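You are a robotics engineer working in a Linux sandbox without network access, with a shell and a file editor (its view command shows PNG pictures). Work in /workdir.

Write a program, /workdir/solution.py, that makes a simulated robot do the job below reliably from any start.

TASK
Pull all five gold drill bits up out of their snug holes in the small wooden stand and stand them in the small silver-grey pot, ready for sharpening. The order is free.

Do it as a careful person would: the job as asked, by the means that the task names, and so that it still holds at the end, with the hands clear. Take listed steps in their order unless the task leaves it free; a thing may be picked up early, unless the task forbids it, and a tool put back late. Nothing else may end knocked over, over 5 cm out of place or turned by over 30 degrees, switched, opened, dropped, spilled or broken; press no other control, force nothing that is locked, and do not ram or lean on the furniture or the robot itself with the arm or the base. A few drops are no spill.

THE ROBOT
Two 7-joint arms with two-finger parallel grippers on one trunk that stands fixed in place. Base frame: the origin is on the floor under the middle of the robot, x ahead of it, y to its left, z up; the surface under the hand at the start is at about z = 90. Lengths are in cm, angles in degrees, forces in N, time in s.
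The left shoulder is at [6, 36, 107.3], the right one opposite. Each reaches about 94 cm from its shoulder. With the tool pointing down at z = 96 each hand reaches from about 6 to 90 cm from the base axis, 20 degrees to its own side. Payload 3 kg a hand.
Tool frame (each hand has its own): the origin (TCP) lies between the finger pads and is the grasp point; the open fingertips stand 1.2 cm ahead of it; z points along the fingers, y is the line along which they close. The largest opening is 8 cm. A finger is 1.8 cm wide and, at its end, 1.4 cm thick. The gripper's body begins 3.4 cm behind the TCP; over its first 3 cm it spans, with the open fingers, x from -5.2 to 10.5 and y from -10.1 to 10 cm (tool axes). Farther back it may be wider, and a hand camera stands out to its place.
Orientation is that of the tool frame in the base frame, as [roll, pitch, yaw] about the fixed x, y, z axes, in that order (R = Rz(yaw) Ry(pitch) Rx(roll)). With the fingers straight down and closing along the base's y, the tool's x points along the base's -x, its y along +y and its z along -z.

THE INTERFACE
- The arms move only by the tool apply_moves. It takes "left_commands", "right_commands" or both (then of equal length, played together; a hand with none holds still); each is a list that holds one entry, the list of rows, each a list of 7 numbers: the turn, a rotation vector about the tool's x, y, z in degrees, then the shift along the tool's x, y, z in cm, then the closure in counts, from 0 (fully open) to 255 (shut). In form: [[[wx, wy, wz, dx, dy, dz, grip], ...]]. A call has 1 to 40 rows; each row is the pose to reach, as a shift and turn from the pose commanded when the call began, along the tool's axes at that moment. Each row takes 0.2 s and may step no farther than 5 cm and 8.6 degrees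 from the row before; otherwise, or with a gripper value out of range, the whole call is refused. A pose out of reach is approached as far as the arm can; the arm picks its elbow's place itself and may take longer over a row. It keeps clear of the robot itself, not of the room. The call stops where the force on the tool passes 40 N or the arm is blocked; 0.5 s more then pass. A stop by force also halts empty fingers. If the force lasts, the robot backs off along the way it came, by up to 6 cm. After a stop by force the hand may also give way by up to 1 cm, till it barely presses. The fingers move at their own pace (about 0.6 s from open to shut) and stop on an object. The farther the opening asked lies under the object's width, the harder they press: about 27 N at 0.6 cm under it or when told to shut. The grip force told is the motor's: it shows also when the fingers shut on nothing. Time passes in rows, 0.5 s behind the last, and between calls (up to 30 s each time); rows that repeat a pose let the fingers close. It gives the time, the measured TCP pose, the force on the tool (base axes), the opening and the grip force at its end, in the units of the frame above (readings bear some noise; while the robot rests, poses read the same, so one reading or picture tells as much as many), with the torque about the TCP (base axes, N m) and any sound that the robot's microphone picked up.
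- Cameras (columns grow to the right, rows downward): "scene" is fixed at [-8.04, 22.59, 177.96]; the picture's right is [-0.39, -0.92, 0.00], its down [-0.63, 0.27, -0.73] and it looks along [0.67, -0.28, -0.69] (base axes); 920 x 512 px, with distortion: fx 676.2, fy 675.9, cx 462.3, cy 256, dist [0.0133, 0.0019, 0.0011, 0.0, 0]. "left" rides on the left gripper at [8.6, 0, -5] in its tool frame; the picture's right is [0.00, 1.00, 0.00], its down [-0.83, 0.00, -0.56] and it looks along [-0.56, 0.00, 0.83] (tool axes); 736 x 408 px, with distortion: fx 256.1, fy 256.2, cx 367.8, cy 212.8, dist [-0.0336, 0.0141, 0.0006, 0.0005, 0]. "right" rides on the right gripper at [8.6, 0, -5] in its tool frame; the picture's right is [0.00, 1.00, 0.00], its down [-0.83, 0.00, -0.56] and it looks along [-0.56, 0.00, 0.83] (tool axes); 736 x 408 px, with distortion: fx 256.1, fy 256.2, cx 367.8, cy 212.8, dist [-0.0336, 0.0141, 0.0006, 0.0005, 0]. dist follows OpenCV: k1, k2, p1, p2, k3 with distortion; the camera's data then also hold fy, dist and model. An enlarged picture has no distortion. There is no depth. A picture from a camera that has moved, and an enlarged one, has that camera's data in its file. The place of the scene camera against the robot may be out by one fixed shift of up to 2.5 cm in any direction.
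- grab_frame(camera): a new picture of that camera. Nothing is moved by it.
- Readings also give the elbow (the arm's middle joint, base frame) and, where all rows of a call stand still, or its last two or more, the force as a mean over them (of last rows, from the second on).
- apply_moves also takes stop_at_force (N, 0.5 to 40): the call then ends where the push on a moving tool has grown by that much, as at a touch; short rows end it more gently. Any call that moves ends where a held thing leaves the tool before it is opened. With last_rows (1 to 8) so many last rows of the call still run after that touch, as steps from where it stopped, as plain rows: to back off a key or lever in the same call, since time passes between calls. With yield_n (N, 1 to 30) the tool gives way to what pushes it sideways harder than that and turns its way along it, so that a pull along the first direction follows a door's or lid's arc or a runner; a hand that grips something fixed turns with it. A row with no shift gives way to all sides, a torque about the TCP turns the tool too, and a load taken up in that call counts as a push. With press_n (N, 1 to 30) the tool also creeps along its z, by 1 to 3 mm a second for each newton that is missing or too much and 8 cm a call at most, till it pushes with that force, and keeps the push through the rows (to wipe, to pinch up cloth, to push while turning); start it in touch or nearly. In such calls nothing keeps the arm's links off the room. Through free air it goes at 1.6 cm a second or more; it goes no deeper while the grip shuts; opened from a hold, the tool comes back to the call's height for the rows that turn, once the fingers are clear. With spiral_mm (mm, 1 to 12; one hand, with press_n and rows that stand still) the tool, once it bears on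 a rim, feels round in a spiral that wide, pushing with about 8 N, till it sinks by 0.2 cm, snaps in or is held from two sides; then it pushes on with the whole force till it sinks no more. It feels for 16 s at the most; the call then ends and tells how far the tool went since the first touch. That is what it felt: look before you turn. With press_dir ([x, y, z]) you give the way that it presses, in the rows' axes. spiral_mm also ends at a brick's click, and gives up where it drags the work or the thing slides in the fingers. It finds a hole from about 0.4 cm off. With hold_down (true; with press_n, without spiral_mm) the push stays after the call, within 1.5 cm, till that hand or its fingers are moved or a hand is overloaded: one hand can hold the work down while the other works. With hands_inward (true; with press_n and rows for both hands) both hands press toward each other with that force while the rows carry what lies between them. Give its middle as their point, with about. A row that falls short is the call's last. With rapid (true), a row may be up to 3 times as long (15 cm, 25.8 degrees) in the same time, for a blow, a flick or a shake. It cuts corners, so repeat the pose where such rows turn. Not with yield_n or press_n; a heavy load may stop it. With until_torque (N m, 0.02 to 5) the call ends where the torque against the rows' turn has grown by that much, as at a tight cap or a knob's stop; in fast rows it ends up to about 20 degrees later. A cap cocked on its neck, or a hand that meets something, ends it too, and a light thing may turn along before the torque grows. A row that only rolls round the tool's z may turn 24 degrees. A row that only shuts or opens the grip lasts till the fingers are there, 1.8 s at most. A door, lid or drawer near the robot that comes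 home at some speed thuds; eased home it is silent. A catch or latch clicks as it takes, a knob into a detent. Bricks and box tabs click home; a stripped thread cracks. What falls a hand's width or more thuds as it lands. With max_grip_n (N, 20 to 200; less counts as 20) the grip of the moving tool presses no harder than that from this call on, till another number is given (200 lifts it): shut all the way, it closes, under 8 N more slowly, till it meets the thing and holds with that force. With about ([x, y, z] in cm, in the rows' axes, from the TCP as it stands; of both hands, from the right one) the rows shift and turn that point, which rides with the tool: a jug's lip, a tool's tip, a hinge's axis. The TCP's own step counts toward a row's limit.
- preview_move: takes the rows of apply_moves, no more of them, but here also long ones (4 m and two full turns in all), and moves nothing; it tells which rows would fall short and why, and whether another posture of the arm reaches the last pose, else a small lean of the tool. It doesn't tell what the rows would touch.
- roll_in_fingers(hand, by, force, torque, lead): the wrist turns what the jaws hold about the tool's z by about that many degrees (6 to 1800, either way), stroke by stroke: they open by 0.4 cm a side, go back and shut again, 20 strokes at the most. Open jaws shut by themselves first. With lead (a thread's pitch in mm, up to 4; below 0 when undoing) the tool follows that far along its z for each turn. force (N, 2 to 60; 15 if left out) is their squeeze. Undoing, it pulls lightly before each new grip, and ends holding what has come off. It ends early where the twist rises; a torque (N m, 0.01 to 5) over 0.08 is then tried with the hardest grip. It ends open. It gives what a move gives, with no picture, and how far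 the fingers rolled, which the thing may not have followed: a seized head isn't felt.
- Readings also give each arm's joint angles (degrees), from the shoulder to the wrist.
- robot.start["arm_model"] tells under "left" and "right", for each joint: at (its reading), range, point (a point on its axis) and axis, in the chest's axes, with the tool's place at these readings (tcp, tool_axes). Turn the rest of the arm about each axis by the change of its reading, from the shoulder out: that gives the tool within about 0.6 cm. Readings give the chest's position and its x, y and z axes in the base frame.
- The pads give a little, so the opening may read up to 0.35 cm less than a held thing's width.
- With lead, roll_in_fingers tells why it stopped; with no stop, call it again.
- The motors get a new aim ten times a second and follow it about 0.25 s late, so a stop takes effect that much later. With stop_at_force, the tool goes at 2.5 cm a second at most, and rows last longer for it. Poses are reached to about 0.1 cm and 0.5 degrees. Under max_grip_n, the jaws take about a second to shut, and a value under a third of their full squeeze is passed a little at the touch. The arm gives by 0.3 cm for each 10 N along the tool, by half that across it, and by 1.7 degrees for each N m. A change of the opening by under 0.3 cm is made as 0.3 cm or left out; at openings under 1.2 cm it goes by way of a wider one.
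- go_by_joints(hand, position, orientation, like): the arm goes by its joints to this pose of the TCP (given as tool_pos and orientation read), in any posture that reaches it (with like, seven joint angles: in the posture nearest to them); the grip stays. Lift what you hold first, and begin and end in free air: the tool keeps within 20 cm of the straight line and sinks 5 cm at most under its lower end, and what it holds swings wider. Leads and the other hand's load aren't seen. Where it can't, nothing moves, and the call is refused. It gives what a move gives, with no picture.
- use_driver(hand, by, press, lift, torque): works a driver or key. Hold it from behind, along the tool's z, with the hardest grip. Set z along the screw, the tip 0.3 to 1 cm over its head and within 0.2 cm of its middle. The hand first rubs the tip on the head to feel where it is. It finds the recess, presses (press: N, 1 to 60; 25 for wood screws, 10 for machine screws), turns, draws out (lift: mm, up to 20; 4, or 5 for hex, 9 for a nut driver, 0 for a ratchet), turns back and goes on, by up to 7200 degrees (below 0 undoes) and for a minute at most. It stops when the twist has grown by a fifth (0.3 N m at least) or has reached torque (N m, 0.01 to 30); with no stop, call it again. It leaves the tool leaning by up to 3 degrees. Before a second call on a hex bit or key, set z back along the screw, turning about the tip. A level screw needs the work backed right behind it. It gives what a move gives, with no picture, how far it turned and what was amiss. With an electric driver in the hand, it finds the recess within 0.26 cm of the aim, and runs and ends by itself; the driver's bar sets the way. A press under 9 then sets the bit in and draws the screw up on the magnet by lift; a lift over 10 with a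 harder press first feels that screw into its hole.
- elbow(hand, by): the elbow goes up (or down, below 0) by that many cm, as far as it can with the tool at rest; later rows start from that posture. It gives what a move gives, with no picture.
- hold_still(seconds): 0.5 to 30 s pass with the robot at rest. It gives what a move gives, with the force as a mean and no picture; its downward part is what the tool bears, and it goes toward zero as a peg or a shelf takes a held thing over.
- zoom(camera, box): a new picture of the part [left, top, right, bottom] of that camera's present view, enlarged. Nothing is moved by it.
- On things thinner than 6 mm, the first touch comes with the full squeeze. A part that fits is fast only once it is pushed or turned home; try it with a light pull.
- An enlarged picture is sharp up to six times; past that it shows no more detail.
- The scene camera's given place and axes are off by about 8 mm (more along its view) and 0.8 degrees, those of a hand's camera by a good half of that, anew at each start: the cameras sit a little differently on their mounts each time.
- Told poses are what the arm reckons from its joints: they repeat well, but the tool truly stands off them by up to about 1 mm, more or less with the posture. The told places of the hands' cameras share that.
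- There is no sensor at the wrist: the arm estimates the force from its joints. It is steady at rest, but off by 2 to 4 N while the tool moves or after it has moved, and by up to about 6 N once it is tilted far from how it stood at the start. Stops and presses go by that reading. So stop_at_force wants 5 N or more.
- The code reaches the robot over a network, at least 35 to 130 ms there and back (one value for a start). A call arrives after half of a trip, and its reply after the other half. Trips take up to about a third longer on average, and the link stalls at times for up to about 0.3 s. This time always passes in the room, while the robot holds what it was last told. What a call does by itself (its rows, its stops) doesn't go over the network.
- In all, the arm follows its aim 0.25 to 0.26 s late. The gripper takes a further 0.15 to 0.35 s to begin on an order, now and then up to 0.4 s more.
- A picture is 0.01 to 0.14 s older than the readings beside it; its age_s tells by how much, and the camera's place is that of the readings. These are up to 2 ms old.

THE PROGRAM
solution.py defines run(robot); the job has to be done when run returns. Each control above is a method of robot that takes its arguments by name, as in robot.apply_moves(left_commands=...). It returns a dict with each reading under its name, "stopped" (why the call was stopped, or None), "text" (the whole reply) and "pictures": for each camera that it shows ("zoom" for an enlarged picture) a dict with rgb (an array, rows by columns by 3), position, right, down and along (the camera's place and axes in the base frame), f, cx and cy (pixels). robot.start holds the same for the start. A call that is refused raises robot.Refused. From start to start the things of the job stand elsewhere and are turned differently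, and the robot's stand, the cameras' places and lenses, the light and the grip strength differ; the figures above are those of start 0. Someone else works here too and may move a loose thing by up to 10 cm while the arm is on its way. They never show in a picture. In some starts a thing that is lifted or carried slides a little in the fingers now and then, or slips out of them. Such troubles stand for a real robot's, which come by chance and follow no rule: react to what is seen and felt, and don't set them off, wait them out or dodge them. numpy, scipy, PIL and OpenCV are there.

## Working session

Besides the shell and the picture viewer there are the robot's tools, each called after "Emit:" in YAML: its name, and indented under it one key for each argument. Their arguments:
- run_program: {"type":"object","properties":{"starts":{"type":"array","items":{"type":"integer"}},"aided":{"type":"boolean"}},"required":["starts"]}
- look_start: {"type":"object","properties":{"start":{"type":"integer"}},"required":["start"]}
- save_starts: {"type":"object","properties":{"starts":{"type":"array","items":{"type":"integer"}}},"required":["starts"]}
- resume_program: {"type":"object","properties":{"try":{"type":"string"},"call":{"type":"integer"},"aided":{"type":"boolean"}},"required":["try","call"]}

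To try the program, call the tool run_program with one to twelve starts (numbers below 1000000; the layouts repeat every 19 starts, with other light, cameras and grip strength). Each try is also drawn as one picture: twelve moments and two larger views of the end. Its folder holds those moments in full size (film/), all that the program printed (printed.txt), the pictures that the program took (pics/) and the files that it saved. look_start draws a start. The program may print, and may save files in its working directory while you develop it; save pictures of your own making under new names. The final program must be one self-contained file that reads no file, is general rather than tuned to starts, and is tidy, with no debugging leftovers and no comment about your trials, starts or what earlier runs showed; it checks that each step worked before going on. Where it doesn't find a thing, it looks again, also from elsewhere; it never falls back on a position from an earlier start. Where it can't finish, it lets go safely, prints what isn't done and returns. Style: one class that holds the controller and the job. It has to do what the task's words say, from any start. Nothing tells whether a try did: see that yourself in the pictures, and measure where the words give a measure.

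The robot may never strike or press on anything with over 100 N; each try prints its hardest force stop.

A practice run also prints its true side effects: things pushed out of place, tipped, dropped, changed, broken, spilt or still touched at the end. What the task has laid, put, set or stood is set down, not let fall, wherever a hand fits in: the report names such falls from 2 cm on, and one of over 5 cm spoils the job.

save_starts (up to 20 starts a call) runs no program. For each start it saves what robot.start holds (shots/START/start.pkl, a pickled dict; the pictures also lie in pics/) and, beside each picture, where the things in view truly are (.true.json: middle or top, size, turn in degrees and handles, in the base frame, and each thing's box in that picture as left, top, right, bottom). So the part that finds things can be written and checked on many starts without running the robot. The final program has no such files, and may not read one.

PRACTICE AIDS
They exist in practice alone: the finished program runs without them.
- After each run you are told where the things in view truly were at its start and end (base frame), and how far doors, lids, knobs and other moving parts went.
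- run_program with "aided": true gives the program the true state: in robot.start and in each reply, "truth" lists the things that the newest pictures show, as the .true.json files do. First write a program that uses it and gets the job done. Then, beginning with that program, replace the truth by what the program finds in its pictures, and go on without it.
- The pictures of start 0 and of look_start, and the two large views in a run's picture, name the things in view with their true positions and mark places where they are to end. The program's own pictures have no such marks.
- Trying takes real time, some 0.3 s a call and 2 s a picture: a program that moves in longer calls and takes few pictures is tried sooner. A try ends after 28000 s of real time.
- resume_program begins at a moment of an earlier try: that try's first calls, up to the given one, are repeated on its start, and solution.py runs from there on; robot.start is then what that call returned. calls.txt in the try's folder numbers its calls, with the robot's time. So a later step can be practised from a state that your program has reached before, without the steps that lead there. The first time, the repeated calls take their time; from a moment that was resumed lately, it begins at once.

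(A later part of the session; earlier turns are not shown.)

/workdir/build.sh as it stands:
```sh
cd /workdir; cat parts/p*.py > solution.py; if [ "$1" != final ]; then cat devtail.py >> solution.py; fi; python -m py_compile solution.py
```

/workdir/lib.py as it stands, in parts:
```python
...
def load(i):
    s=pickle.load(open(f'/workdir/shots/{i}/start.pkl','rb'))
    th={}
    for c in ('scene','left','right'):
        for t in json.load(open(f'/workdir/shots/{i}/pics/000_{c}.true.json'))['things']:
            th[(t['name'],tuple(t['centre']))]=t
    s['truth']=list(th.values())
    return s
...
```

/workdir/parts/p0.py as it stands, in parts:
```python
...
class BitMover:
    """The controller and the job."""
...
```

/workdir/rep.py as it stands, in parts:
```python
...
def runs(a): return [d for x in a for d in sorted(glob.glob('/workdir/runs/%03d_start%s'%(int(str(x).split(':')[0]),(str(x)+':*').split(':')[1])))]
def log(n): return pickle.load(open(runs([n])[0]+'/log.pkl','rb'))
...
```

```bash
cd /workdir && cat > devtail.py <<'EOF'


import pickle as _pk, time as _tm, traceback as _tb
class _Proxy:
    def __init__(s, r): s.r = r; s.start = r.start; s.Refused = r.Refused; s.log = [("start", {}, r.start)]
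    def __getattr__(s, n):
        def f(**k):
            try: o = getattr(s.r, n)(**k)
            except s.r.Refused as e:
                s.log.append((n, k, str(e))); raise
            s.log.append((n, k, o))
            if o.get("stopped") and "stop_at_force" not in k: print(len(s.log) - 1, "STOP", n, o["stopped"], file=_F)
            return o
        return f
def _fmt(x):
    try: return x if isinstance(x, str) else np.round(np.asarray(x, float), 2)
    except Exception: return str(x)
def run(robot):
    global _F
    _F = open("trace.txt", "w"); p = _Proxy(robot); np.set_printoptions(precision=2, suppress=True, linewidth=200)
    BitMover.trace = lambda s, *a: print(len(p.log) - 1, "%.0f" % s.reading["time"], *map(_fmt, a), file=_F, flush=True)
    b = BitMover(p)
    try: b.run()
    except Exception:
        t = _tb.format_exc(); print(t, file=_F); print("CRASH", " | ".join(l.strip() for l in t.splitlines()[-4:])[-300:])
    finally:
        print("t=%.0f cpu=%.0f calls=%d" % (b.reading["time"], _tm.process_time(), len(p.log)))
        _pk.dump(dict(log=p.log, to_bench=b.to_bench, mounts=b.mounts, hand=b.hand), open("log.pkl", "wb")); _F.close()
EOF
sh build.sh && cat rep.py sm.py det.py t_rod.py lib.py | head -200
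```

```text
import sys,glob,pickle
from lib import *
def runs(a): return [d for x in a for d in sorted(glob.glob('/workdir/runs/%03d_start%s'%(int(str(x).split(':')[0]),(str(x)+':*').split(':')[1])))]
def log(n): return pickle.load(open(runs([n])[0]+'/log.pkl','rb'))
if __name__=='__main__':
    for d in runs(sys.argv[1:]): print(d); print(open(d+'/trace.txt').read())
import sys
from rep import *
def summ(d):
    D=pickle.load(open(d+'/log.pkl','rb')); L=D['log']; i=int(d.split('start')[1].split('_')[0]); T=bench(load(i%19)['truth']); Ti=np.linalg.inv(T); h=D['hand']
    out=[]; pot=None; cur=None; tilts={}; shut=False; last=None
    for k,(name,a,o) in enumerate(L):
        if isinstance(o,str): out.append(f'{k}:REFUSED'); continue
        if h+'_tool_pos' in o: tool=np.array(o[h+'_tool_pos']); R=Ro.from_euler('xyz',o[h+'_orientation'],degrees=True).as_matrix(); w=o[h+'_width']
        if name=='apply_moves' and h+'_commands' in a:
            g=a[h+'_commands'][0][-1][6]
            if g==255 and not shut: out.append(f'\n  {k}:grip{w}'); last=None; cur=w
            if g<255 and shut: out.append(f'{k}:open'); rel=True
            shut=g==255
        st=o.get('stopped')
        if st: out.append(f"{k}:"+('SLIP@%.1f'%tool[2] if 'left the tool' in st else 'touch' if 'as much as' in st else 'STOP '+st[:70]))
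        if not o.get('pictures'): continue
        tl=dict(tilts)
        for t in o.get('truth',[]):
            c=np.array(t['centre'])
            if t['name']=='brush pot':
                p=np.r_[tf(Ti,c)[:2],t['tilt']/5]
                if pot is None or abs(p-pot).max()>.35: out.append(f"{k}:POT{p[:2].round(1)}t{t['tilt']}"); pot=p
            if t['name']=='drill bit':
                dd=min(t['size']); loc=R.T@(c-tool)
                if shut and abs(dd-cur)<.05 and w>.3:
                    if last is None or abs(loc-last).max()>.25: out.append(f"{k}:hold{loc.round(1)}t{t['tilt']}")
                    last=loc; foot=t['foot_top_z'][0]
                else: tl[dd]=t['tilt'] if t['foot_top_z'][0]<91.2 else 1000+t['tilt']
        ch={a:b for a,b in tl.items() if abs(b-tilts.get(a,0))>4}
        if ch: out.append(f'{k}:tilt{ch}')
        tilts=tl
    E=Ti@np.linalg.inv(D['to_bench']); print(d.split('/')[-1],'err',E[:3,3],'%.2f'%np.degrees(E[1,0]),' '.join(out))
if __name__=='__main__':
    for d in runs(sys.argv[1:]): summ(d)
import sys
from rep import *
n,k0,k1=sys.argv[1],int(sys.argv[2]),int(sys.argv[3])
D=log(n); L=D['log']; i=int(n.split(':')[1]); Ti=np.linalg.inv(bench(load(i%19)['truth'])); h=D['hand']
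for k in range(k0,k1+1):
    name,a,o=L[k]
    if isinstance(o,str): print(k,o); continue
    if h+'_tool_pos' in o:
        R=Ti[:3,:3]@Ro.from_euler('xyz',o[h+'_orientation'],degrees=True).as_matrix()
        print(k,name[:5],'t',o['time'],tf(Ti,o[h+'_tool_pos']),'z',R[:,2],'y',R[:2,1],'w',o[h+'_width'],'F',o[h+'_force'],(o['stopped'] or '')[11:40])
    else: print(k,'  ',' '.join(f"{min(t['size'])}:{tf(Ti,t['centre']).round(1)}t{t['tilt']}" for t in o.get('truth',[]) if t['name']=='brush pot' or t['name']=='drill bit' and abs(tf(Ti,t['centre'])[0])>.5))
from t_stand import *
from rep import log
from overlay import sheet,cv2
def replay(n):
    D=log(n); r=R(); r.start=D['log'][0][2]; b=core.BitMover(r); core.BitMover.make_fixed_map=lambda self,m=b.fixed_map:m
    b.to_bench=D['to_bench']; b.mounts=D['mounts']; b.hand=D['hand']; b.L=D['log']; b.map_robot(); b.verbose=1; return b
def view(b,k):
    for n,a,o in b.L[:k]:
        if not isinstance(o,str) and 'left_width' in o: b.reading.update(o)
    b.robot.grab_frame=lambda camera:b.L[k][2]; v=b.snap(b.L[k][1]['camera']); v['rgb']=b.L[k][2]['pictures'][v['camera']]['rgb']; return v
def truth(b,k): return {(t['name'][0],min(t['size'])):(tf(b.to_bench,t['centre']),t['tilt']) for t in b.L[k][2]['truth'] if t['name'] in('drill bit','brush pot')}
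def show(b,v,at,s=2,h=75):
    im=cv2.resize(v['rgb'],None,fx=s,fy=s,interpolation=cv2.INTER_CUBIC)
    for bit in b.bits:
        if bit['ends'] is not None and bit['where']!='stand': p=np.int32((b.project(v,bit['ends'])+.5)*s); cv2.line(im,tuple(p[0]),tuple(p[1]),(0,255,0),1)
    c=np.int32(b.project(v,np.array([at]))[0]*s).clip(h*s,None); return im[c[1]-h*s:c[1]+h*s,c[0]-h*s:c[0]+h*s]
if __name__=='__main__':
    ims=[]
    for n,k1,k2,ds in(('9:7',76,85,(.6,.7,.8,.9)),('9:3',68,82,(.6,.7,.8)),('9:10',88,100,(.6,.7,.8,.9))):
        b=replay(n); T=truth(b,k1); b.pot=[p[:2] for k,(p,t) in T.items() if k[0]=='b'][0]
        b.bits=[dict(diameter=d,length=core.bit_length(d),where='pot',ends=np.array([np.r_[b.pot,90.4],np.r_[b.pot,100]])) for d in ds]
        v1=view(b,k1); k2=max(k for k in range(k2+1) if b.L[k][0]=='grab_frame'); b.held=dict(in_hand=np.array([[0,0,12.],[0,0,-1]])); v2=view(b,k2)
        b.pot,sh=b.fit_pot([v1,v2],b.pot); t=time.time(); b.fit_potted([v1,v2]); print(sh,[(T['d',d][0][:2].round(1).tolist(),T['d',d][1]) for d in ds[::-1]],time.time()-t)
        ims+=[show(b,v,np.r_[b.pot,98],h=55) for v in(v1,v2)]
    sheet(ims,6)
import numpy as np, pickle, json, cv2
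from scipy.spatial.transform import Rotation as Ro
np.set_printoptions(precision=2,suppress=True,linewidth=200)
def load(i):
    s=pickle.load(open(f'/workdir/shots/{i}/start.pkl','rb'))
    th={}
    for c in ('scene','left','right'):
        for t in json.load(open(f'/workdir/shots/{i}/pics/000_{c}.true.json'))['things']:
            th[(t['name'],tuple(t['centre']))]=t
    s['truth']=list(th.values())
    return s
def bench(truth):
    bits=sorted([t for t in truth if t['name']=='drill bit'],key=lambda t:t['size'][0])
    o=np.mean([b['centre'][:2] for b in bits],0); a=np.radians(bits[0]['yaw']+90)
    T=np.eye(4); T[:3,:3]=Ro.from_euler('z',a).as_matrix(); T[:2,3]=o
    return T
def tf(T,P): return np.asarray(P,float)@T[:3,:3].T+T[:3,3]
def project(c,P):
    d=np.asarray(P,float)-c['position']; z=d@np.array(c['along']); x=d@np.array(c['right'])/z; y=d@np.array(c['down'])/z
    k=c.get('dist'); 
    if k is not None and len(k):
        r2=x*x+y*y; g=1+k[0]*r2+k[1]*r2*r2+k[4]*r2**3
        x,y=x*g+2*k[2]*x*y+k[3]*(r2+2*x*x),y*g+k[2]*(r2+2*y*y)+2*k[3]*x*y
    return np.stack([c['cx']+c['f']*x,c['cy']+c.get('fy',c['f'])*y],-1),z
def ray(c,uv):
    K=np.array([[c['f'],0,c['cx']],[0,c.get('fy',c['f']),c['cy']],[0,0,1]])
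    k=c.get('dist'); k=np.zeros(5) if k is None else np.array(k,float)
    n=cv2.undistortPoints(np.array(uv,float).reshape(-1,1,2),K,k).reshape(-1,2)
    d=n[:,:1]*np.array(c['right'])+n[:,1:]*np.array(c['down'])+np.array(c['along'])
    return d/np.linalg.norm(d,axis=1,keepdims=True)
class Arm:
    def __init__(s,start,h):
        m=start['arm_model'][h]; c=np.array([0,0,107.3])
        s.at=np.radians(m['at']); s.ax=np.array(m['axis']); s.ax/=np.linalg.norm(s.ax,axis=1)[:,None]; s.pt=np.array(m['point'])+c
        s.tcp=np.array(m['tcp'])+c; s.R=Ro.from_matrix(np.array(m['tool_axes']).T).as_matrix(); s.rng=np.radians(m['range'])
    def fk(s,q):
        R=np.eye(3);t=np.zeros(3);A=[];P=[]
        for i in range(7):
            A.append(R@s.ax[i]);P.append(R@s.pt[i]+t)
            Q=Ro.from_rotvec(s.ax[i]*(q[i]-s.at[i])).as_matrix(); t=t+R@(s.pt[i]-Q@s.pt[i]); R=R@Q
        p=R@s.tcp+t; A=np.array(A);P=np.array(P)
        return p,R@s.R,np.vstack([np.cross(A,p-P).T,A.T])
    def ik(s,q,p,R,W=np.ones(7)):
        q=q.copy()
        for _ in range(20):
            a,B,J=s.fk(q); e=np.r_[p-a,Ro.from_matrix(R@B.T).as_rotvec()]
            if abs(e).max()<1e-4: break
            q+=W*np.linalg.pinv(J*W)@e if 0 else W*(np.linalg.pinv(J*W)@e)
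        return q
```

Emit:
run_program:
  starts: [11]
  aided: true

```text
start 11: the program ran to its end; ended at 328 s after 221 calls; force stops 0; side effects: none; picture: runs/011_start11/film.png
truly, at the start (base frame, cm): drill bit middle [75.0, 18.0, 97.5], turned -90.0 degrees; brush pot middle [27.8, 13.5, 94.3], turned -89.0 degrees; drill bit middle [75.0, 21.0, 97.1], turned -90.0 degrees; drill bit middle [75.0, 24.0, 96.7], turned -90.0 degrees; drill bit middle [75.0, 27.0, 96.3], turned -90.0 degrees; drill bit middle [75.0, 30.0, 95.9], turned -90.0 degrees; sisal buffing wheel middle [45.0, 34.0, 106.0], turned to 0.0 degrees (shut 0.0, open 360.0); spray can middle [83.0, -37.0, 100.0], turned -90.0 degrees; oil bottle middle [75.0, -27.0, 98.5], turned -90.0 degrees; door knob middle [28.0, 35.0, 92.4], turned -90.0 degrees; buffing machine switch middle [36.4, 55.0, 95.2], turned to -0.0 degrees (shut 0.0, open 50.0); plain steel plate middle [30.0, 23.0, 90.5], turned -93.0 degrees; aluminum strip middle [67.8, -70.6, 90.1], turned -10.0 degrees
truly, at the end (base frame, cm): drill bit middle [26.8, 14.7, 97.1], turned 110.0 degrees; brush pot middle [27.8, 13.5, 94.3], turned -89.0 degrees; drill bit middle [27.5, 12.0, 96.7], turned 168.0 degrees; drill bit middle [29.1, 13.1, 96.1], turned 156.0 degrees; drill bit middle [28.4, 14.4, 95.6], turned 163.0 degrees; drill bit middle [29.7, 14.1, 95.5], turned 134.0 degrees; spray can middle [83.0, -37.0, 100.0], turned -90.0 degrees; oil bottle middle [75.0, -27.0, 98.5], turned -90.0 degrees; chuck guard middle [42.4, -4.9, 127.3], turned to 0.0 degrees (shut 0.0, open 100.0); drill press chuck middle [45.0, -5.0, 125.9], turned to 0.0 degrees (shut 0.0, open 360.0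); plain steel plate middle [30.0, 23.0, 90.5], turned -93.0 degrees; tapper slider middle [42.0, -48.0, 115.6], slid to 0.04 (shut 0.0, open 4.1); sisal buffing wheel middle [45.0, 34.0, 106.0], turned to 0.0 degrees (shut 0.0, open 360.0); tapper crank middle [43.0, -52.5, 120.0], turned to 0.0 degrees (shut 0.0, open 360.0); drill press quill middle [45.0, -5.0, 136.0], slid to -0.0 (shut -0.1, open 6.2); door knob middle [28.0, 35.0, 92.4], turned -90.0 degrees
truly, parts that move: sisal buffing wheel turns from 0 (shut) to 360 (open) degrees: 0 at the start, 0 to 0 on the way, 0 at the end; buffing machine switch turns from 0 (shut) to 50 (open) degrees: -0 at the start, -0 to -0 on the way, -0 at the end; tapper slider slides from 0 (shut) to 41 (open) mm: 0.4 at the start, 0.4 to 0.4 on the way, 0.4 at the end; tapper crank turns from 0 (shut) to 360 (open) degrees: 0 at the start, 0 to 0 on the way, 0 at the end; drill press chuck turns from 0 (shut) to 360 (open) degrees: 0 at the start, 0 to 0 on the way, 0 at the end; chuck guard turns from 0 (shut) to 100 (open) degrees: 0 at the start, 0 to 0 on the way, 0 at the end; drill press quill slides from -1 (shut) to 62 (open) mm: -0 at the start, -0 to -0 on the way, -0 at the end; tapper spindle slides from 0 (shut) to 12 (open) mm: 0 at the start, 0 to 0 on the way, 0 at the end
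t=328 cpu=58 calls=222
```

```bash
cd /workdir && python rep.py 11 && python sm.py 11
```

```text
/workdir/runs/011_start11
0 0 spot 75.91
1 4 look 0.58 [-14.25   2.86 122.79]
3 7 spot 55.34
3 7 look 0.65 [ -2.8    5.67 118.53]
5 12 look 0.34 [ -2.67   3.47 113.  ]
7 16 look 0.23 [ -5.83  -2.51 113.71]
9 18 stand [74.98 24.01 -0.   -0.  ] [-0.26  0.36  1.   -0.01  0.01 -0.  ] [ 80.  77. 103.  92.]
9 18 posts [1.   0.98 0.88 0.94 0.93 0.05 0.05]
10 18 look 0.33 [  0.54  18.73 116.54]
12 21 look 0.24 [-11.39   6.02 126.59]
16 25 look 0.74 [-38.12 -11.51 119.86]
18 28 pot_in [-47.36 -10.72] [-47.36 -10.49] 0.72 0.88
18 28 plan 0.0 1.34 2.5 [ 1.66 -1.18 -0.38  0.32  0.32 -0.42]
18 28 plan 25.0 0.96 1.65 [ 1.75  1.64 -0.25 -0.    1.2  -1.28]
23 41 grip 0.5 [-0.5 -1.1  1.8]
25 43 standing 1.65 [ 1.59  1.68 -0.13  0.07  1.18 -0.53]
29 49 pot_in [-47.36 -10.49] [-47.17 -10.63] 0.62 0.75
32 54 pot_in [-47.17 -10.63] [-47.15 -10.75] 0.39 0.52
32 54 down None 0.1 1.0 0.0 [-0.9 -1.2  1.8]
36 58 look 0.3 [-42.58 -11.13 112.18]
38 61 pot_in [-47.17 -10.63] [-47.38 -10.36] 0.65 0.95
38 61 potted [0.72] [-46.07  -9.38]
38 61 plan 0.0 1.25 2.4 [ 2.11 -1.25 -0.24  0.21  2.93 -1.02]
38 61 plan 25.0 1.0 1.3 [-1.63 -0.24  0.21  0.53  1.39 -1.36]
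44 72 grip 0.7 [-2.4  0.4  1.8]
46 75 standing 1.36 [-1.95 -0.21  0.14  0.2   1.17 -0.54]
51 81 pot_in [-47.23 -10.5 ] [-47.12 -10.54] 0.67 0.93
54 87 pot_in [-47.12 -10.54] [-46.98 -10.44] 0.46 0.5
54 87 down None 0.08 0.0 0.0 [-2.2 -4.3  3.9]
58 91 look 0.29 [-42.17 -11.19 112.63]
61 94 pot_in [-47.12 -10.54] [-47.3  -10.67] 0.58 0.92
61 94 potted [0.78 0.81] [-47.1   -9.4  -46.01  -9.48]
61 94 look 0.31 [-46.95 -16.61 114.36]
64 98 pot_in [-47.18 -10.6 ] [-47.35 -10.55] 0.68 0.82
64 98 potted [0.72 0.82] [-47.23  -9.39 -46.13  -9.47]
64 98 plan 0.0 1.31 2.16 [-0.25 -1.53  0.06  0.02 -0.02 -0.61]
64 98 plan 25.0 0.96 1.48 [-0.64 -1.71 -0.14  0.39  1.52 -1.72]
72 114 grip 0.8 [-1.8 -0.7  0.4]
74 117 standing 1.44 [-0.52 -1.74  0.69 -0.1   1.52 -0.24]
78 122 pot_in [-47.3  -10.59] [-47.11 -10.47] 0.61 0.83
81 126 pot_in [-47.11 -10.47] [-47.11 -10.5 ] 0.49 0.78
81 126 down None 4.94 1.0 0.0 [-1.7 -1.3  0.3]
83 128 pot_in [-47.11 -10.47] [-47.13 -10.46] 0.55 0.58
83 128 down None 2.45 1.0 0.0 [-0.5 -1.9 -0.6]
85 130 pot_in [-47.11 -10.47] [-47.11 -10.43] 0.51 0.58
85 130 down stopped in row 3 (le 1.79 1.0 0.0 [-1.  -0.8 -0.9]
87 133 look 0.29 [-39.79  -8.33 112.83]
90 137 pot_in [-47.11 -10.47] [-47.29 -10.65] 0.65 0.88
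90 137 potted [0.75 0.88] [-47.15  -9.37 -46.06  -9.45]
90 137 look 0.35 [-47.35 -16.71 112.2 ]
92 140 pot_in [-47.22 -10.57] [-47.39 -10.5 ] 0.6 0.72
92 140 potted [0.78 0.88] [-47.23  -9.36 -46.14  -9.45]
92 140 standing 1.34 [ 1.42 -1.16  0.27 -0.09  0.1  -0.31]
94 144 pot_in [-47.3  -10.56] [-47.37 -10.61] 0.53 0.53
97 148 pot_in [-47.37 -10.62] [-47.29 -10.76] 0.51 0.57
97 148 down None 4.96 1.0 0.0 [-0.1 -2.3  0.7]
99 150 pot_in [-47.37 -10.62] [-47.33 -10.67] 0.53 0.45
99 150 down None 2.46 1.0 0.0 [-2.1 -2.   2.6]
101 151 pot_in [-47.37 -10.62] [-47.26 -10.6 ] 0.54 0.55
101 151 down stopped in row 4 (le 1.79 1.0 0.0 [-0.8 -0.9  2.8]
103 155 look 0.31 [-45.71 -15.09 113.57]
106 158 pot_in [-47.37 -10.62] [-47.37 -10.54] 0.54 0.7
106 158 potted [0.66 0.8 ] [-47.3   -9.37 -46.2   -9.45]
106 158 look 0.38 [-51.28 -15.34 114.78]
108 161 pot_in [-47.37 -10.57] [-47.34 -10.49] 0.67 0.85
108 161 potted [0.74 0.75] [-47.1   -9.54 -46.19  -9.43]
108 161 standing 2.48 [-1.14 -1.42  0.16  0.01  1.33 -0.7 ]
112 168 pot_in [-47.36 -10.55] [-47.12 -10.5 ] 0.61 0.82
115 173 pot_in [-47.12 -10.5 ] [-47.1  -10.51] 0.5 0.62
115 173 down None 4.94 1.0 0.0 [-0.4 -1.9  0.6]
117 174 pot_in [-47.12 -10.5 ] [-47.08 -10.48] 0.47 0.55
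117 174 down None 2.45 1.0 0.0 [ 0.1 -2.2 -0.6]
119 176 pot_in [-47.12 -10.5 ] [-47.08 -10.48] 0.51 0.53
119 176 down stopped in row 3 (le 1.77 1.0 0.0 [-0.2 -1.4  0.4]
121 180 look 0.25 [-38.29  -8.98 114.42]
124 183 pot_in [-47.12 -10.5 ] [-47.35 -10.61] 0.6 0.88
124 183 potted [0.83 0.81] [-47.12  -9.42 -46.06  -9.44]
124 183 look 0.47 [-44.5  -17.54 111.01]
128 188 pot_in [-47.22 -10.56] [-47.45 -10.55] 0.68 0.97
128 188 potted [0.8  0.84] [-47.26  -9.43 -46.2   -9.45]
128 188 standing 3.29 [ 1.02 -1.28  0.1  -0.19  0.13 -0.64]
131 193 pot_in [-47.37 -10.57] [-47.36 -10.63] 0.48 0.52
134 197 pot_in [-47.36 -10.63] [-47.27 -10.63] 0.55 0.48
134 197 down None 4.95 1.0 0.0 [-0.1 -0.7  0.3]
136 199 pot_in [-47.36 -10.63] [-47.29 -10.65] 0.52 0.45
136 199 down None 2.47 1.0 0.0 [ 0.2 -2.6  1.2]
138 200 pot_in [-47.36 -10.63] [-47.27 -10.62] 0.47 0.53
138 200 down stopped in row 3 (le 1.75 1.0 0.0 [-1.5 -2.3  1.6]
140 204 look 0.32 [-49.13 -16.85 108.37]
143 207 pot_in [-47.36 -10.63] [-47.11 -10.47] 0.85 0.9
143 207 potted [0.81 0.9 ] [-47.05  -9.37 -45.99  -9.4 ]
143 207 look 0.28 [-43.57 -12.93 115.87]
145 211 pot_in [-47.16 -10.51] [-47.31 -10.43] 0.71 0.98
145 211 potted [0.69 0.83] [-47.14  -9.33 -46.08  -9.36]
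145 211 standing 2.95 [-0.09 -0.38  0.21 -0.36  1.53  0.66]
148 215 pot_in [-47.24 -10.47] [-47.12 -10.52] 0.55 0.85
151 219 pot_in [-47.12 -10.52] [-47.09 -10.55] 0.52 0.68
151 219 down None 4.74 1.0 0.0 [-2.4 -1.   0.7]
153 221 pot_in [-47.12 -10.52] [-47.13 -10.5 ] 0.49 0.63
153 221 down None 2.31 1.0 0.0 [-0.1 -1.6  1.1]
155 223 pot_in [-47.12 -10.52] [-47.12 -10.5 ] 0.57 0.58
155 223 down stopped in row 5 (le 1.02 1.0 0.0 [ 0.1 -0.9  1.1]
159 227 look 0.29 [-39.44  -7.99 114.73]
161 229 pot_in [-47.12 -10.52] [-47.3  -10.59] 0.59 0.8
161 229 potted [0.82 0.85 0.88] [-46.13 -10.85 -47.1   -9.41 -46.03  -9.44]
161 229 look 0.39 [-46.24  -9.86 110.79]
163 234 pot_in [-47.2  -10.55] [-47.41 -10.64] 0.53 0.77
163 234 potted [0.87 0.86 0.89] [-46.24 -10.87 -47.2   -9.43 -46.14  -9.46]
163 234 plan 0.0 1.41 3.02 [-0.26 -1.97  0.05 -0.05 -0.16 -0.66]
163 234 plan 25.0 1.01 2.11 [-0.13 -1.62  0.16 -0.33  1.52 -3.81]
163 234 plan -25.0 0.98 1.83 [-0.23 -1.67 -0.31  0.22 -1.62 -0.56]
170 248 grip 0.89 [-0.6  0.3  4.2]
172 250 standing 2.06 [-0.11 -1.61 -0.04  0.28 -1.66 -0.44]
178 257 pot_in [-47.3  -10.57] [-47.3  -10.53] 0.53 0.7
181 262 pot_in [-47.3  -10.53] [-47.36 -10.59] 0.56 0.65
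181 262 down None 5.21 1.0 0.0 [-0.6 -2.   0.3]
183 263 pot_in [-47.3  -10.53] [-47.43 -10.62] 0.54 0.5
183 263 down None 2.54 1.0 0.0 [-1.  -2.2  2.3]
185 265 pot_in [-47.3  -10.53] [-47.63 -10.64] 0.43 0.38
185 265 down None 0.01 1.0 0.0 [-0.2 -1.9  0.8]
189 269 look 0.33 [-51.5  -12.96 116.13]
191 271 pot_in [-47.3  -10.53] [-47.29 -10.44] 0.6 0.9
191 271 potted [0.98 0.91 0.72 0.76] [-47.36 -11.96 -46.18 -10.88 -47.18  -9.34 -46.12  -9.36]
191 271 look 0.46 [-47.93 -11.63 112.87]
193 276 pot_in [-47.28 -10.48] [-47.27 -10.58] 0.54 0.62
193 276 potted [0.94 0.8  0.78 0.81] [-47.36 -11.98 -46.18 -10.9  -47.18  -9.36 -46.12  -9.39]
193 276 plan 0.0 2.27 7.16 [-1.36  2.03 -0.61 -0.29  0.74 -0.69]
193 276 plan 25.0 1.03 5.82 [-1.47  2.01  0.3   0.56  0.37 -0.7 ]
193 276 plan -25.0 1.22 6.64 [-0.87  1.27  0.39  0.08 -2.78 -1.44]
193 276 plan 45.0 1.0 6.62 [-0.04  1.58 -0.92  0.16  0.35 -0.54]
193 276 plan -45.0 0.9 7.4 [-1.03  1.85 -0.05  0.73 -1.23 -0.32]
193 276 plan 65.0 0.8 6.57 [-1.03  2.23 -0.5   2.18  1.94 -2.31]
193 276 plan 85.0 0.76 7.54 [-1.07  2.44 -0.37  0.71  1.84 -0.23]
199 298 grip 1.0 [-2.9 -2.5  1.8]
201 301 standing 5.9 [-0.95  1.4  -0.06  0.08  0.36 -0.84]
205 307 pot_in [-47.28 -10.5 ] [-47.23 -10.63] 0.5 0.78
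208 312 pot_in [-47.23 -10.63] [-47.21 -10.67] 0.52 0.62
208 312 down None 5.86 1.0 0.0 [-1.9 -1.   1.4]
210 314 pot_in [-47.23 -10.63] [-47.2  -10.65] 0.4 0.48
210 314 down None 2.98 1.0 0.0 [-1.3 -1.5  0.4]
212 316 pot_in [-47.23 -10.63] [-47.15 -10.68] 0.44 0.48
212 316 down None 0.03 0.0 0.0 [-2.3 -1.   5. ]
216 320 look 0.31 [-45.77 -14.26 116.25]
219 323 pot_in [-47.23 -10.63] [-47.23 -10.73] 0.42 0.55
219 323 potted [0.97 0.81 0.76 0.86 0.86] [-48.1   -9.44 -47.37 -12.14 -46.19 -11.06 -46.85  -9.73 -45.33  -9.92]
219 323 look 0.32 [-47.92 -14.   114.66]
221 328 pot_in [-47.29 -10.66] [-47.38 -10.52] 0.44 0.72
221 328 potted [0.97 0.91 0.76 0.78 0.88] [-48.12  -9.36 -47.39 -12.07 -46.21 -10.99 -46.87  -9.65 -45.36  -9.84]

011_start11 err [-0.02  0.01 -0.  ] -0.03 0:POT[-47.2 -10.5]t0 
  23:grip0.5 25:tilt{0.6: 1000} 32:tilt{0.6: 0} 33:open 
  44:grip0.7 46:hold[-2.   0.   4.3]t0 55:open 58:tilt{0.7: 23} 
  72:grip0.8 74:hold[-2.8  0.   6.2]t0 84:touch 100:touch 118:touch 137:touch 154:touch 156:open 157:tilt{0.8: 21} 
  170:grip0.89 172:hold[ 2.3 -0.   4.9]t0 186:open 
  199:grip1.0 201:hold[-2.5  0.   5.3]t0 210:tilt{0.6: 9} 213:open
```

View /workdir/runs/011_start11/film.png

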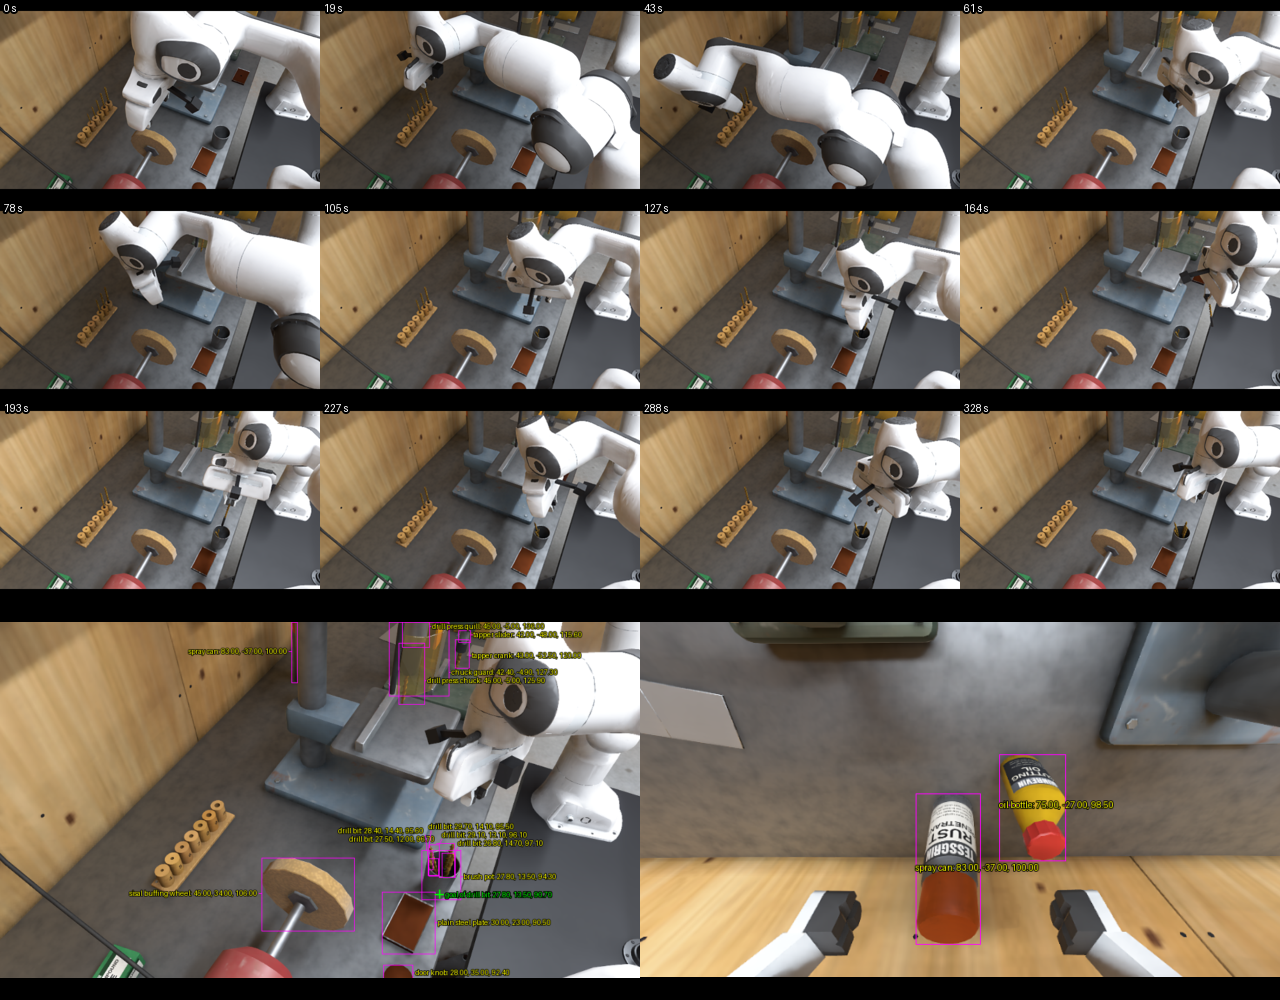

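```bash
cd /workdir && python sm.py 9:2 9:8 && python - <<'EOF'
from rep import *
for n in ('9:2','9:8','11:11'):
    D=log(n); L=D['log']; h=D['hand']
    for k,(name,a,o) in enumerate(L):
        if name=='apply_moves' and not isinstance(o,str):
            rows=np.array(a[h+'_commands'][0])
            if rows[-1,6]==255 and np.linalg.norm(rows[-1,3:6])>7 and 'stop_at_force' not in a and np.array(L[k-1][1].get(h+'_commands',[[[0]*7]])[0])[-1,6]==255 and abs(np.array(L[k-1][1].get(h+'_commands',[[[0]*7]])[0])[-1,:6]).max()==0:
                p=L[k-1][2]
                print(n,k,len(rows),p[h+'_width'],p[h+'_grasp_force'],p[h+'_force'],'->',round(o[h+'_tool_pos'][2]-p[h+'_tool_pos'][2],2),o[h+'_width'],o[h+'_grasp_force'],o[h+'_force'],round(o['time']-p['time'],2),o['stopped'])
                if o['stopped']: print(o['text'][:900])
EOF
```

```text
009_start2 err [-0.02 -0.01 -0.13] -0.10 0:POT[-15.1   7.1]t0 
  17:grip0.6 19:hold[ 0.1 -0.1  4.5]t1 26:open 
  32:grip0.7 33:SLIP@104.8
009_start8 err [-0.08  0.04  0.01] -0.41 0:POT[-27.7  -3.5]t0 
  17:grip0.51 19:tilt{0.6: 1000} 25:tilt{0.6: 0} 26:open 
  33:grip0.7 35:hold[-0.  -0.   4.3]t0 43:open 
  50:grip0.82 52:hold[-0.1  0.   4.8]t1 60:open 
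  68:grip0.9 69:SLIP@106.1
9:2 18 10 0.6 30.7 [0.0, 1.0, 1.2] -> 7.31 0.6 30.8 [1.1, 1.0, -1.2] 2.6 None
9:2 33 10 0.7 30.7 [0.9, 1.0, 1.4] -> 4.14 0.0 24.5 [1.9, 1.0, -0.2] 1.6 stopped in row 6 (left hand): the held thing left the tool; the commanded pose is now the measured one
time: 58.2
left_tool_pos: [80.03, 51.92, 104.77]
left_orientation: [179.7, 0.0, 90.3]
left_force: [1.9, 1.0, -0.2]
left_moment: [-0.14, 0.3, -0.1]
left_width: 0.0
left_grasp_force: 24.5
left_joint angles: [-17.8, 43.2, 9.7, 58.3, -6.7, 78.6, -99.2]
left_elbow: [32.7, 43.1, 124.8]
right_tool_pos: [32.99, 6.61, 123.87]
right_orientation: [180.0, -0.1, 179.9]
right_force: [-0.7, -0.1, -0.7]
right_moment: [0.05, -0.08, -0.02]
right_width: 8.0
right_grasp_force: 0.1
right_joint angles: [50.4, -10.0, 6.5, 105.2, 1.2, 84.8, 56.8]
right_elbow: [6.89, -33.39, 139.8]
left joints allow a turn about the tool's z of: [120.0, -230.0]
chest position: [-0.0, -0.01, 107.3]
chest axes: [[1.0, 0.0, 0.0001], [0.0, 1.0, 0.0001], [-0.0001, -0.0001, 1.0]]
stopped in row 6 (left hand): the held thing left the tool; the commanded pose is now the measured one
9:8 18 10 0.51 24.3 [1.2, 2.4, 0.6] -> 7.59 0.51 24.6 [1.2, 1.6, 0.0] 2.6 None
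9:8 34 10 0.7 24.9 [1.8, 1.8, 2.2] -> 7.67 0.7 25.0 [1.5, -0.9, 1.1] 2.6 None
9:8 51 10 0.82 24.9 [1.2, 0.9, 1.9] -> 7.49 0.82 25.4 [1.3, 0.5, 1.3] 2.5 None
9:8 69 10 0.9 24.9 [-0.5, 0.4, 0.1] -> 3.81 0.0 20.2 [0.6, 0.7, -0.2] 1.5 stopped in row 6 (left hand): the held thing left the tool; the commanded pose is now the measured one
time: 114.3
left_tool_pos: [74.88, 21.06, 106.12]
left_orientation: [179.9, 0.0, -97.2]
left_force: [0.6, 0.7, -0.2]
left_moment: [-0.14, 0.06, -0.11]
left_width: 0.0
left_grasp_force: 20.2
left_joint angles: [13.4, 29.3, -1.6, 78.7, 0.9, 72.1, 94.6]
left_elbow: [28.11, 30.99, 130.78]
right_tool_pos: [69.44, -36.04, 116.64]
right_orientation: [-180.0, 0.0, 180.0]
right_force: [0.0, -0.4, -0.7]
right_moment: [0.05, -0.16, 0.1]
right_width: 8.0
right_grasp_force: 0.1
right_joint angles: [-1.8, 13.5, 2.1, 86.9, -0.5, 79.7, 0.3]
right_elbow: [21.4, -36.2, 136.1]
left joints allow a turn about the tool's z of: [320.0, -30.0]
chest position: [0.0, -0.01, 107.3]
chest axes: [[1.0, 0.0, 0.0], [0.0, 1.0, 0.0], [0.0, 0.0, 1.0]]
stopped in row 6 (left hand): the held thing left the tool; the commanded pose is now the measured one
11:11 24 10 0.5 36.1 [-0.5, -1.1, 1.8] -> 7.43 0.5 36.0 [-0.8, -1.7, 0.1] 2.6 None
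11:11 45 10 0.7 35.7 [-2.4, 0.4, 1.8] -> 7.38 0.7 35.2 [-2.4, -1.4, 0.3] 2.5 None
11:11 73 10 0.8 35.9 [-1.8, -0.7, 0.4] -> 7.54 0.65 36.2 [-1.5, -1.8, 0.3] 2.6 None
11:11 171 10 0.89 36.2 [-0.6, 0.3, 4.2] -> 7.52 0.89 36.4 [-0.8, -1.2, 1.0] 2.6 None
11:11 200 10 1.0 35.9 [-2.9, -2.5, 1.8] -> 7.53 1.0 35.9 [-2.5, 0.2, 0.0] 2.6 None
```

```bash
cd /workdir && sed -n 68,76p runs/011_start11/calls.txt | cut -c1-150; cat > solution.py <<'EOF'
import numpy as np
from scipy.spatial.transform import Rotation as Ro
def run(robot):
    o = robot.start
    R = Ro.from_euler("xyz", o["left_orientation"], degrees=True).as_matrix()
    z0 = o["left_tool_pos"][2]
    for k in range(16):
        d = R.T @ [0, 0, 0.25 if k < 6 else 0.5]
        o = robot.apply_moves(left_commands=[[[0, 0, 0, *d, 255]]])
        p = robot.grab_frame(camera="left")
        t = [t["centre"][2] for t in p.get("truth", []) if t["name"] == "drill bit" and abs(min(t["size"]) - 0.8) < 0.01]
        print("%.2f" % (o["left_tool_pos"][2] - z0), o["left_force"][2], o["left_width"], t, (o["stopped"] or "")[:40])
EOF
```

```text
68 107.1 s go_by_joints
69 109.1 s go_by_joints
70 111.0 s go_by_joints
71 112.8 s apply_moves
72 114.3 s apply_moves
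73 116.9 s apply_moves
74 117.0 s grab_frame
75 118.6 s go_by_joints
76 120.6 s go_by_joints
```

Emit:
resume_program:
  try: "011_start11"
  call: 72
  aided: true

```text
start 11: the program ran to its end; ended at 128 s after 32 calls; force stops 0; side effects: bit is still touched; picture: runs/012_start11/film.png
truly, at the start (base frame, cm): drill bit middle [75.0, 18.0, 97.5], turned -90.0 degrees; brush pot middle [27.8, 13.5, 94.3], turned -89.0 degrees; drill bit middle [75.0, 21.0, 97.1], turned -90.0 degrees; drill bit middle [75.0, 24.0, 96.7], turned -90.0 degrees; drill bit middle [75.0, 27.0, 96.3], turned -90.0 degrees; drill bit middle [75.0, 30.0, 95.9], turned -90.0 degrees; sisal buffing wheel middle [45.0, 34.0, 106.0], turned to 0.0 degrees (shut 0.0, open 360.0); spray can middle [83.0, -37.0, 100.0], turned -90.0 degrees; oil bottle middle [75.0, -27.0, 98.5], turned -90.0 degrees; door knob middle [28.0, 35.0, 92.4], turned -90.0 degrees; buffing machine switch middle [36.4, 55.0, 95.2], turned to -0.0 degrees (shut 0.0, open 50.0); plain steel plate middle [30.0, 23.0, 90.5], turned -93.0 degrees; aluminum strip middle [67.8, -70.6, 90.1], turned -10.0 degrees
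truly, at the end (base frame, cm): drill bit middle [75.0, 18.0, 97.5], turned -90.0 degrees; drill bit middle [75.0, 21.0, 97.1], turned -90.0 degrees; drill bit middle [75.0, 24.0, 102.5], turned -91.0 degrees; spray can middle [83.0, -37.0, 100.0], turned -90.0 degrees; oil bottle middle [75.0, -27.0, 98.5], turned -90.0 degrees; tapper slider middle [42.0, -48.0, 115.6], slid to 0.04 (shut 0.0, open 4.1); tapper crank middle [43.0, -52.5, 120.0], turned to 0.0 degrees (shut 0.0, open 360.0); sisal buffing wheel middle [45.0, 34.0, 106.0], turned to 0.0 degrees (shut 0.0, open 360.0); compound box middle [70.0, 57.0, 92.0], turned -82.0 degrees; drill press chuck middle [45.0, -5.0, 125.9], turned to 0.0 degrees (shut 0.0, open 360.0); chuck guard middle [42.4, -4.9, 127.3], turned to 0.0 degrees (shut 0.0, open 100.0); aluminum strip middle [67.8, -70.6, 90.1], turned -10.0 degrees; drill press quill middle [45.0, -5.0, 136.0], slid to -0.0 (shut -0.1, open 6.2)
truly, parts that move: sisal buffing wheel turns from 0 (shut) to 360 (open) degrees: 0 at the start, 0 to 0 on the way, 0 at the end; buffing machine switch turns from 0 (shut) to 50 (open) degrees: -0 at the start, -0 to -0 on the way, -0 at the end; tapper slider slides from 0 (shut) to 41 (open) mm: 0.4 at the start, 0.4 to 0.4 on the way, 0.4 at the end; tapper crank turns from 0 (shut) to 360 (open) degrees: 0 at the start, 0 to 0 on the way, 0 at the end; drill press chuck turns from 0 (shut) to 360 (open) degrees: 0 at the start, 0 to 0 on the way, 0 at the end; chuck guard turns from 0 (shut) to 100 (open) degrees: 0 at the start, 0 to 0 on the way, 0 at the end; drill press quill slides from -1 (shut) to 62 (open) mm: -0 at the start, -0 to -0 on the way, -0 at the end
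0.30 -1.5 0.8 [97.1] 
0.49 -1.6 0.8 [97.3] 
0.73 -1.8 0.8 [96.8] 
1.06 -1.1 0.69 [97.1] 
1.24 -1.1 0.69 [97.3] 
1.58 -0.4 0.69 [97.6] 
2.00 0.2 0.69 [98.0] 
2.52 -0.1 0.69 [98.5] 
2.97 0.5 0.69 [99.0] 
3.50 1.2 0.69 [99.6] 
3.98 0.1 0.69 [100.0] 
4.52 -0.9 0.69 [100.5] 
4.96 -0.9 0.69 [101.0] 
5.52 -1.8 0.69 [101.6] 
6.05 -1.3 0.69 [102.1] 
6.52 -0.9 0.69 [102.5]
```

```bash
cd /workdir && sh build.sh && python det.py 11:11 51 58; python det.py 11:11 154 159; cat > moved.py <<'EOF'
import sys
from rep import *
for d in runs(sys.argv[1:]):
    try: D=pickle.load(open(d+'/log.pkl','rb'))
    except Exception: continue
    first={}; out=[]
    for k,(n,a,o) in enumerate(D['log']):
        if isinstance(o,str): continue
        for t in o.get('truth',[]):
            if t['name']=='drill bit' or 'centre' not in t: continue
            key=(t['name'],tuple(t.get('size',())))
            c=np.array(t['centre'])
            if key in first and np.linalg.norm(c-first[key])>.5: out.append(f"{k}:{t['name']} {first[key]}->{c}")
            first[key]=c
    print(d.split('/')[-1],out[:4])
EOF
python moved.py 8 9 10 11
```

```text
51    5.8:[-47.2 -10.5  94.3]t0 0.7:[-48.9 -10.6 108.3]t0 0.6:[-46.   -9.4  95.6]t0
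52 apply t 81.4 [-48.71 -10.66 113.01] z [-0.39  0.16 -0.91] y [0.39 0.92] w 0.7 F [-1.6, -2.7, -0.6] 
53 apply t 87.0 [-48.71 -10.66 100.68] z [-0.39  0.17 -0.9 ] y [0.39 0.92] w 0.7 F [-2.2, -4.3, 3.9] 
54    5.8:[-47.2 -10.5  94.3]t0 0.7:[-48.8 -10.6  96. ]t0 0.6:[-46.   -9.5  95.5]t0
55 apply t 88.4 [-48.73 -10.66 100.58] z [-0.39  0.17 -0.9 ] y [0.39 0.92] w 1.4 F [-1.1, -3.9, 0.5] 
56    5.8:[-47.2 -10.5  94.3]t0 0.7:[-49.1 -10.3  96. ]t4 0.6:[-46.   -9.5  95.5]t0
57 apply t 90.9 [-48.75 -10.65 113.  ] z [-0.38  0.17 -0.91] y [0.39 0.92] w 1.4 F [-0.1, -3.5, 0.7] 
58    5.8:[-47.2 -10.5  94.3]t0 0.7:[-47.   -9.2  95.6]t23 0.6:[-46.   -9.5  95.5]t0
154 apply t 222.8 [-47.25 -10.89 103.08] z [-0.42  0.02 -0.91] y [0.04 1.  ] w 0.62 F [0.1, -0.9, 1.1] row 5 (left hand): the force 
155    5.8:[-47.2 -10.5  94.3]t0 0.8:[-47.7 -10.8  96.4]t4 0.7:[-47.   -9.3  95.6]t23 0.6:[-46.   -9.5  95.5]t0
156 apply t 224.5 [-47.25 -10.89 103.08] z [-0.42  0.02 -0.91] y [0.04 1.  ] w 1.52 F [0.0, -0.9, 1.6] 
157    5.8:[-47.2 -10.5  94.3]t0 0.8:[-45.9 -10.9  96.1]t21 0.7:[-47.   -9.3  95.6]t23 0.6:[-46.   -9.4  95.6]t0
158 apply t 226.7 [-47.26 -10.8  113.81] z [-0.42  0.02 -0.91] y [0.04 1.  ] w 1.52 F [-0.6, -1.4, 1.7] 
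159    5.8:[-47.2 -10.5  94.3]t0 0.8:[-45.9 -10.9  96.1]t21 0.7:[-47.   -9.3  95.6]t23 0.6:[-46.   -9.4  95.6]t0
008_start0 ['0:aluminum strip [ 67.8 -70.6  90.1]->[ 39.5 -73.   90.1]', '1:aluminum strip [ 39.5 -73.   90.1]->[ 67.8 -70.6  90.1]', '1:aluminum strip [ 67.8 -70.6  90.1]->[ 39.5 -73.   90.1]', '2:aluminum strip [ 39.5 -73.   90.1]->[ 67.8 -70.6  90.1]']
009_start1 []
009_start10 []
009_start2 []
009_start3 []
009_start4 []
009_start5 []
009_start6 []
009_start7 ['87:brush pot [46.8 13.7 94.3]->[46.  14.7 94.8]', '89:brush pot [46.  14.7 94.8]->[47.2 13.2 94.3]']
009_start8 []
009_start9 []
010_start11 []
010_start12 []
010_start13 []
010_start14 []
010_start15 []
010_start16 []
010_start17 []
010_start18 []
011_start11 []
```

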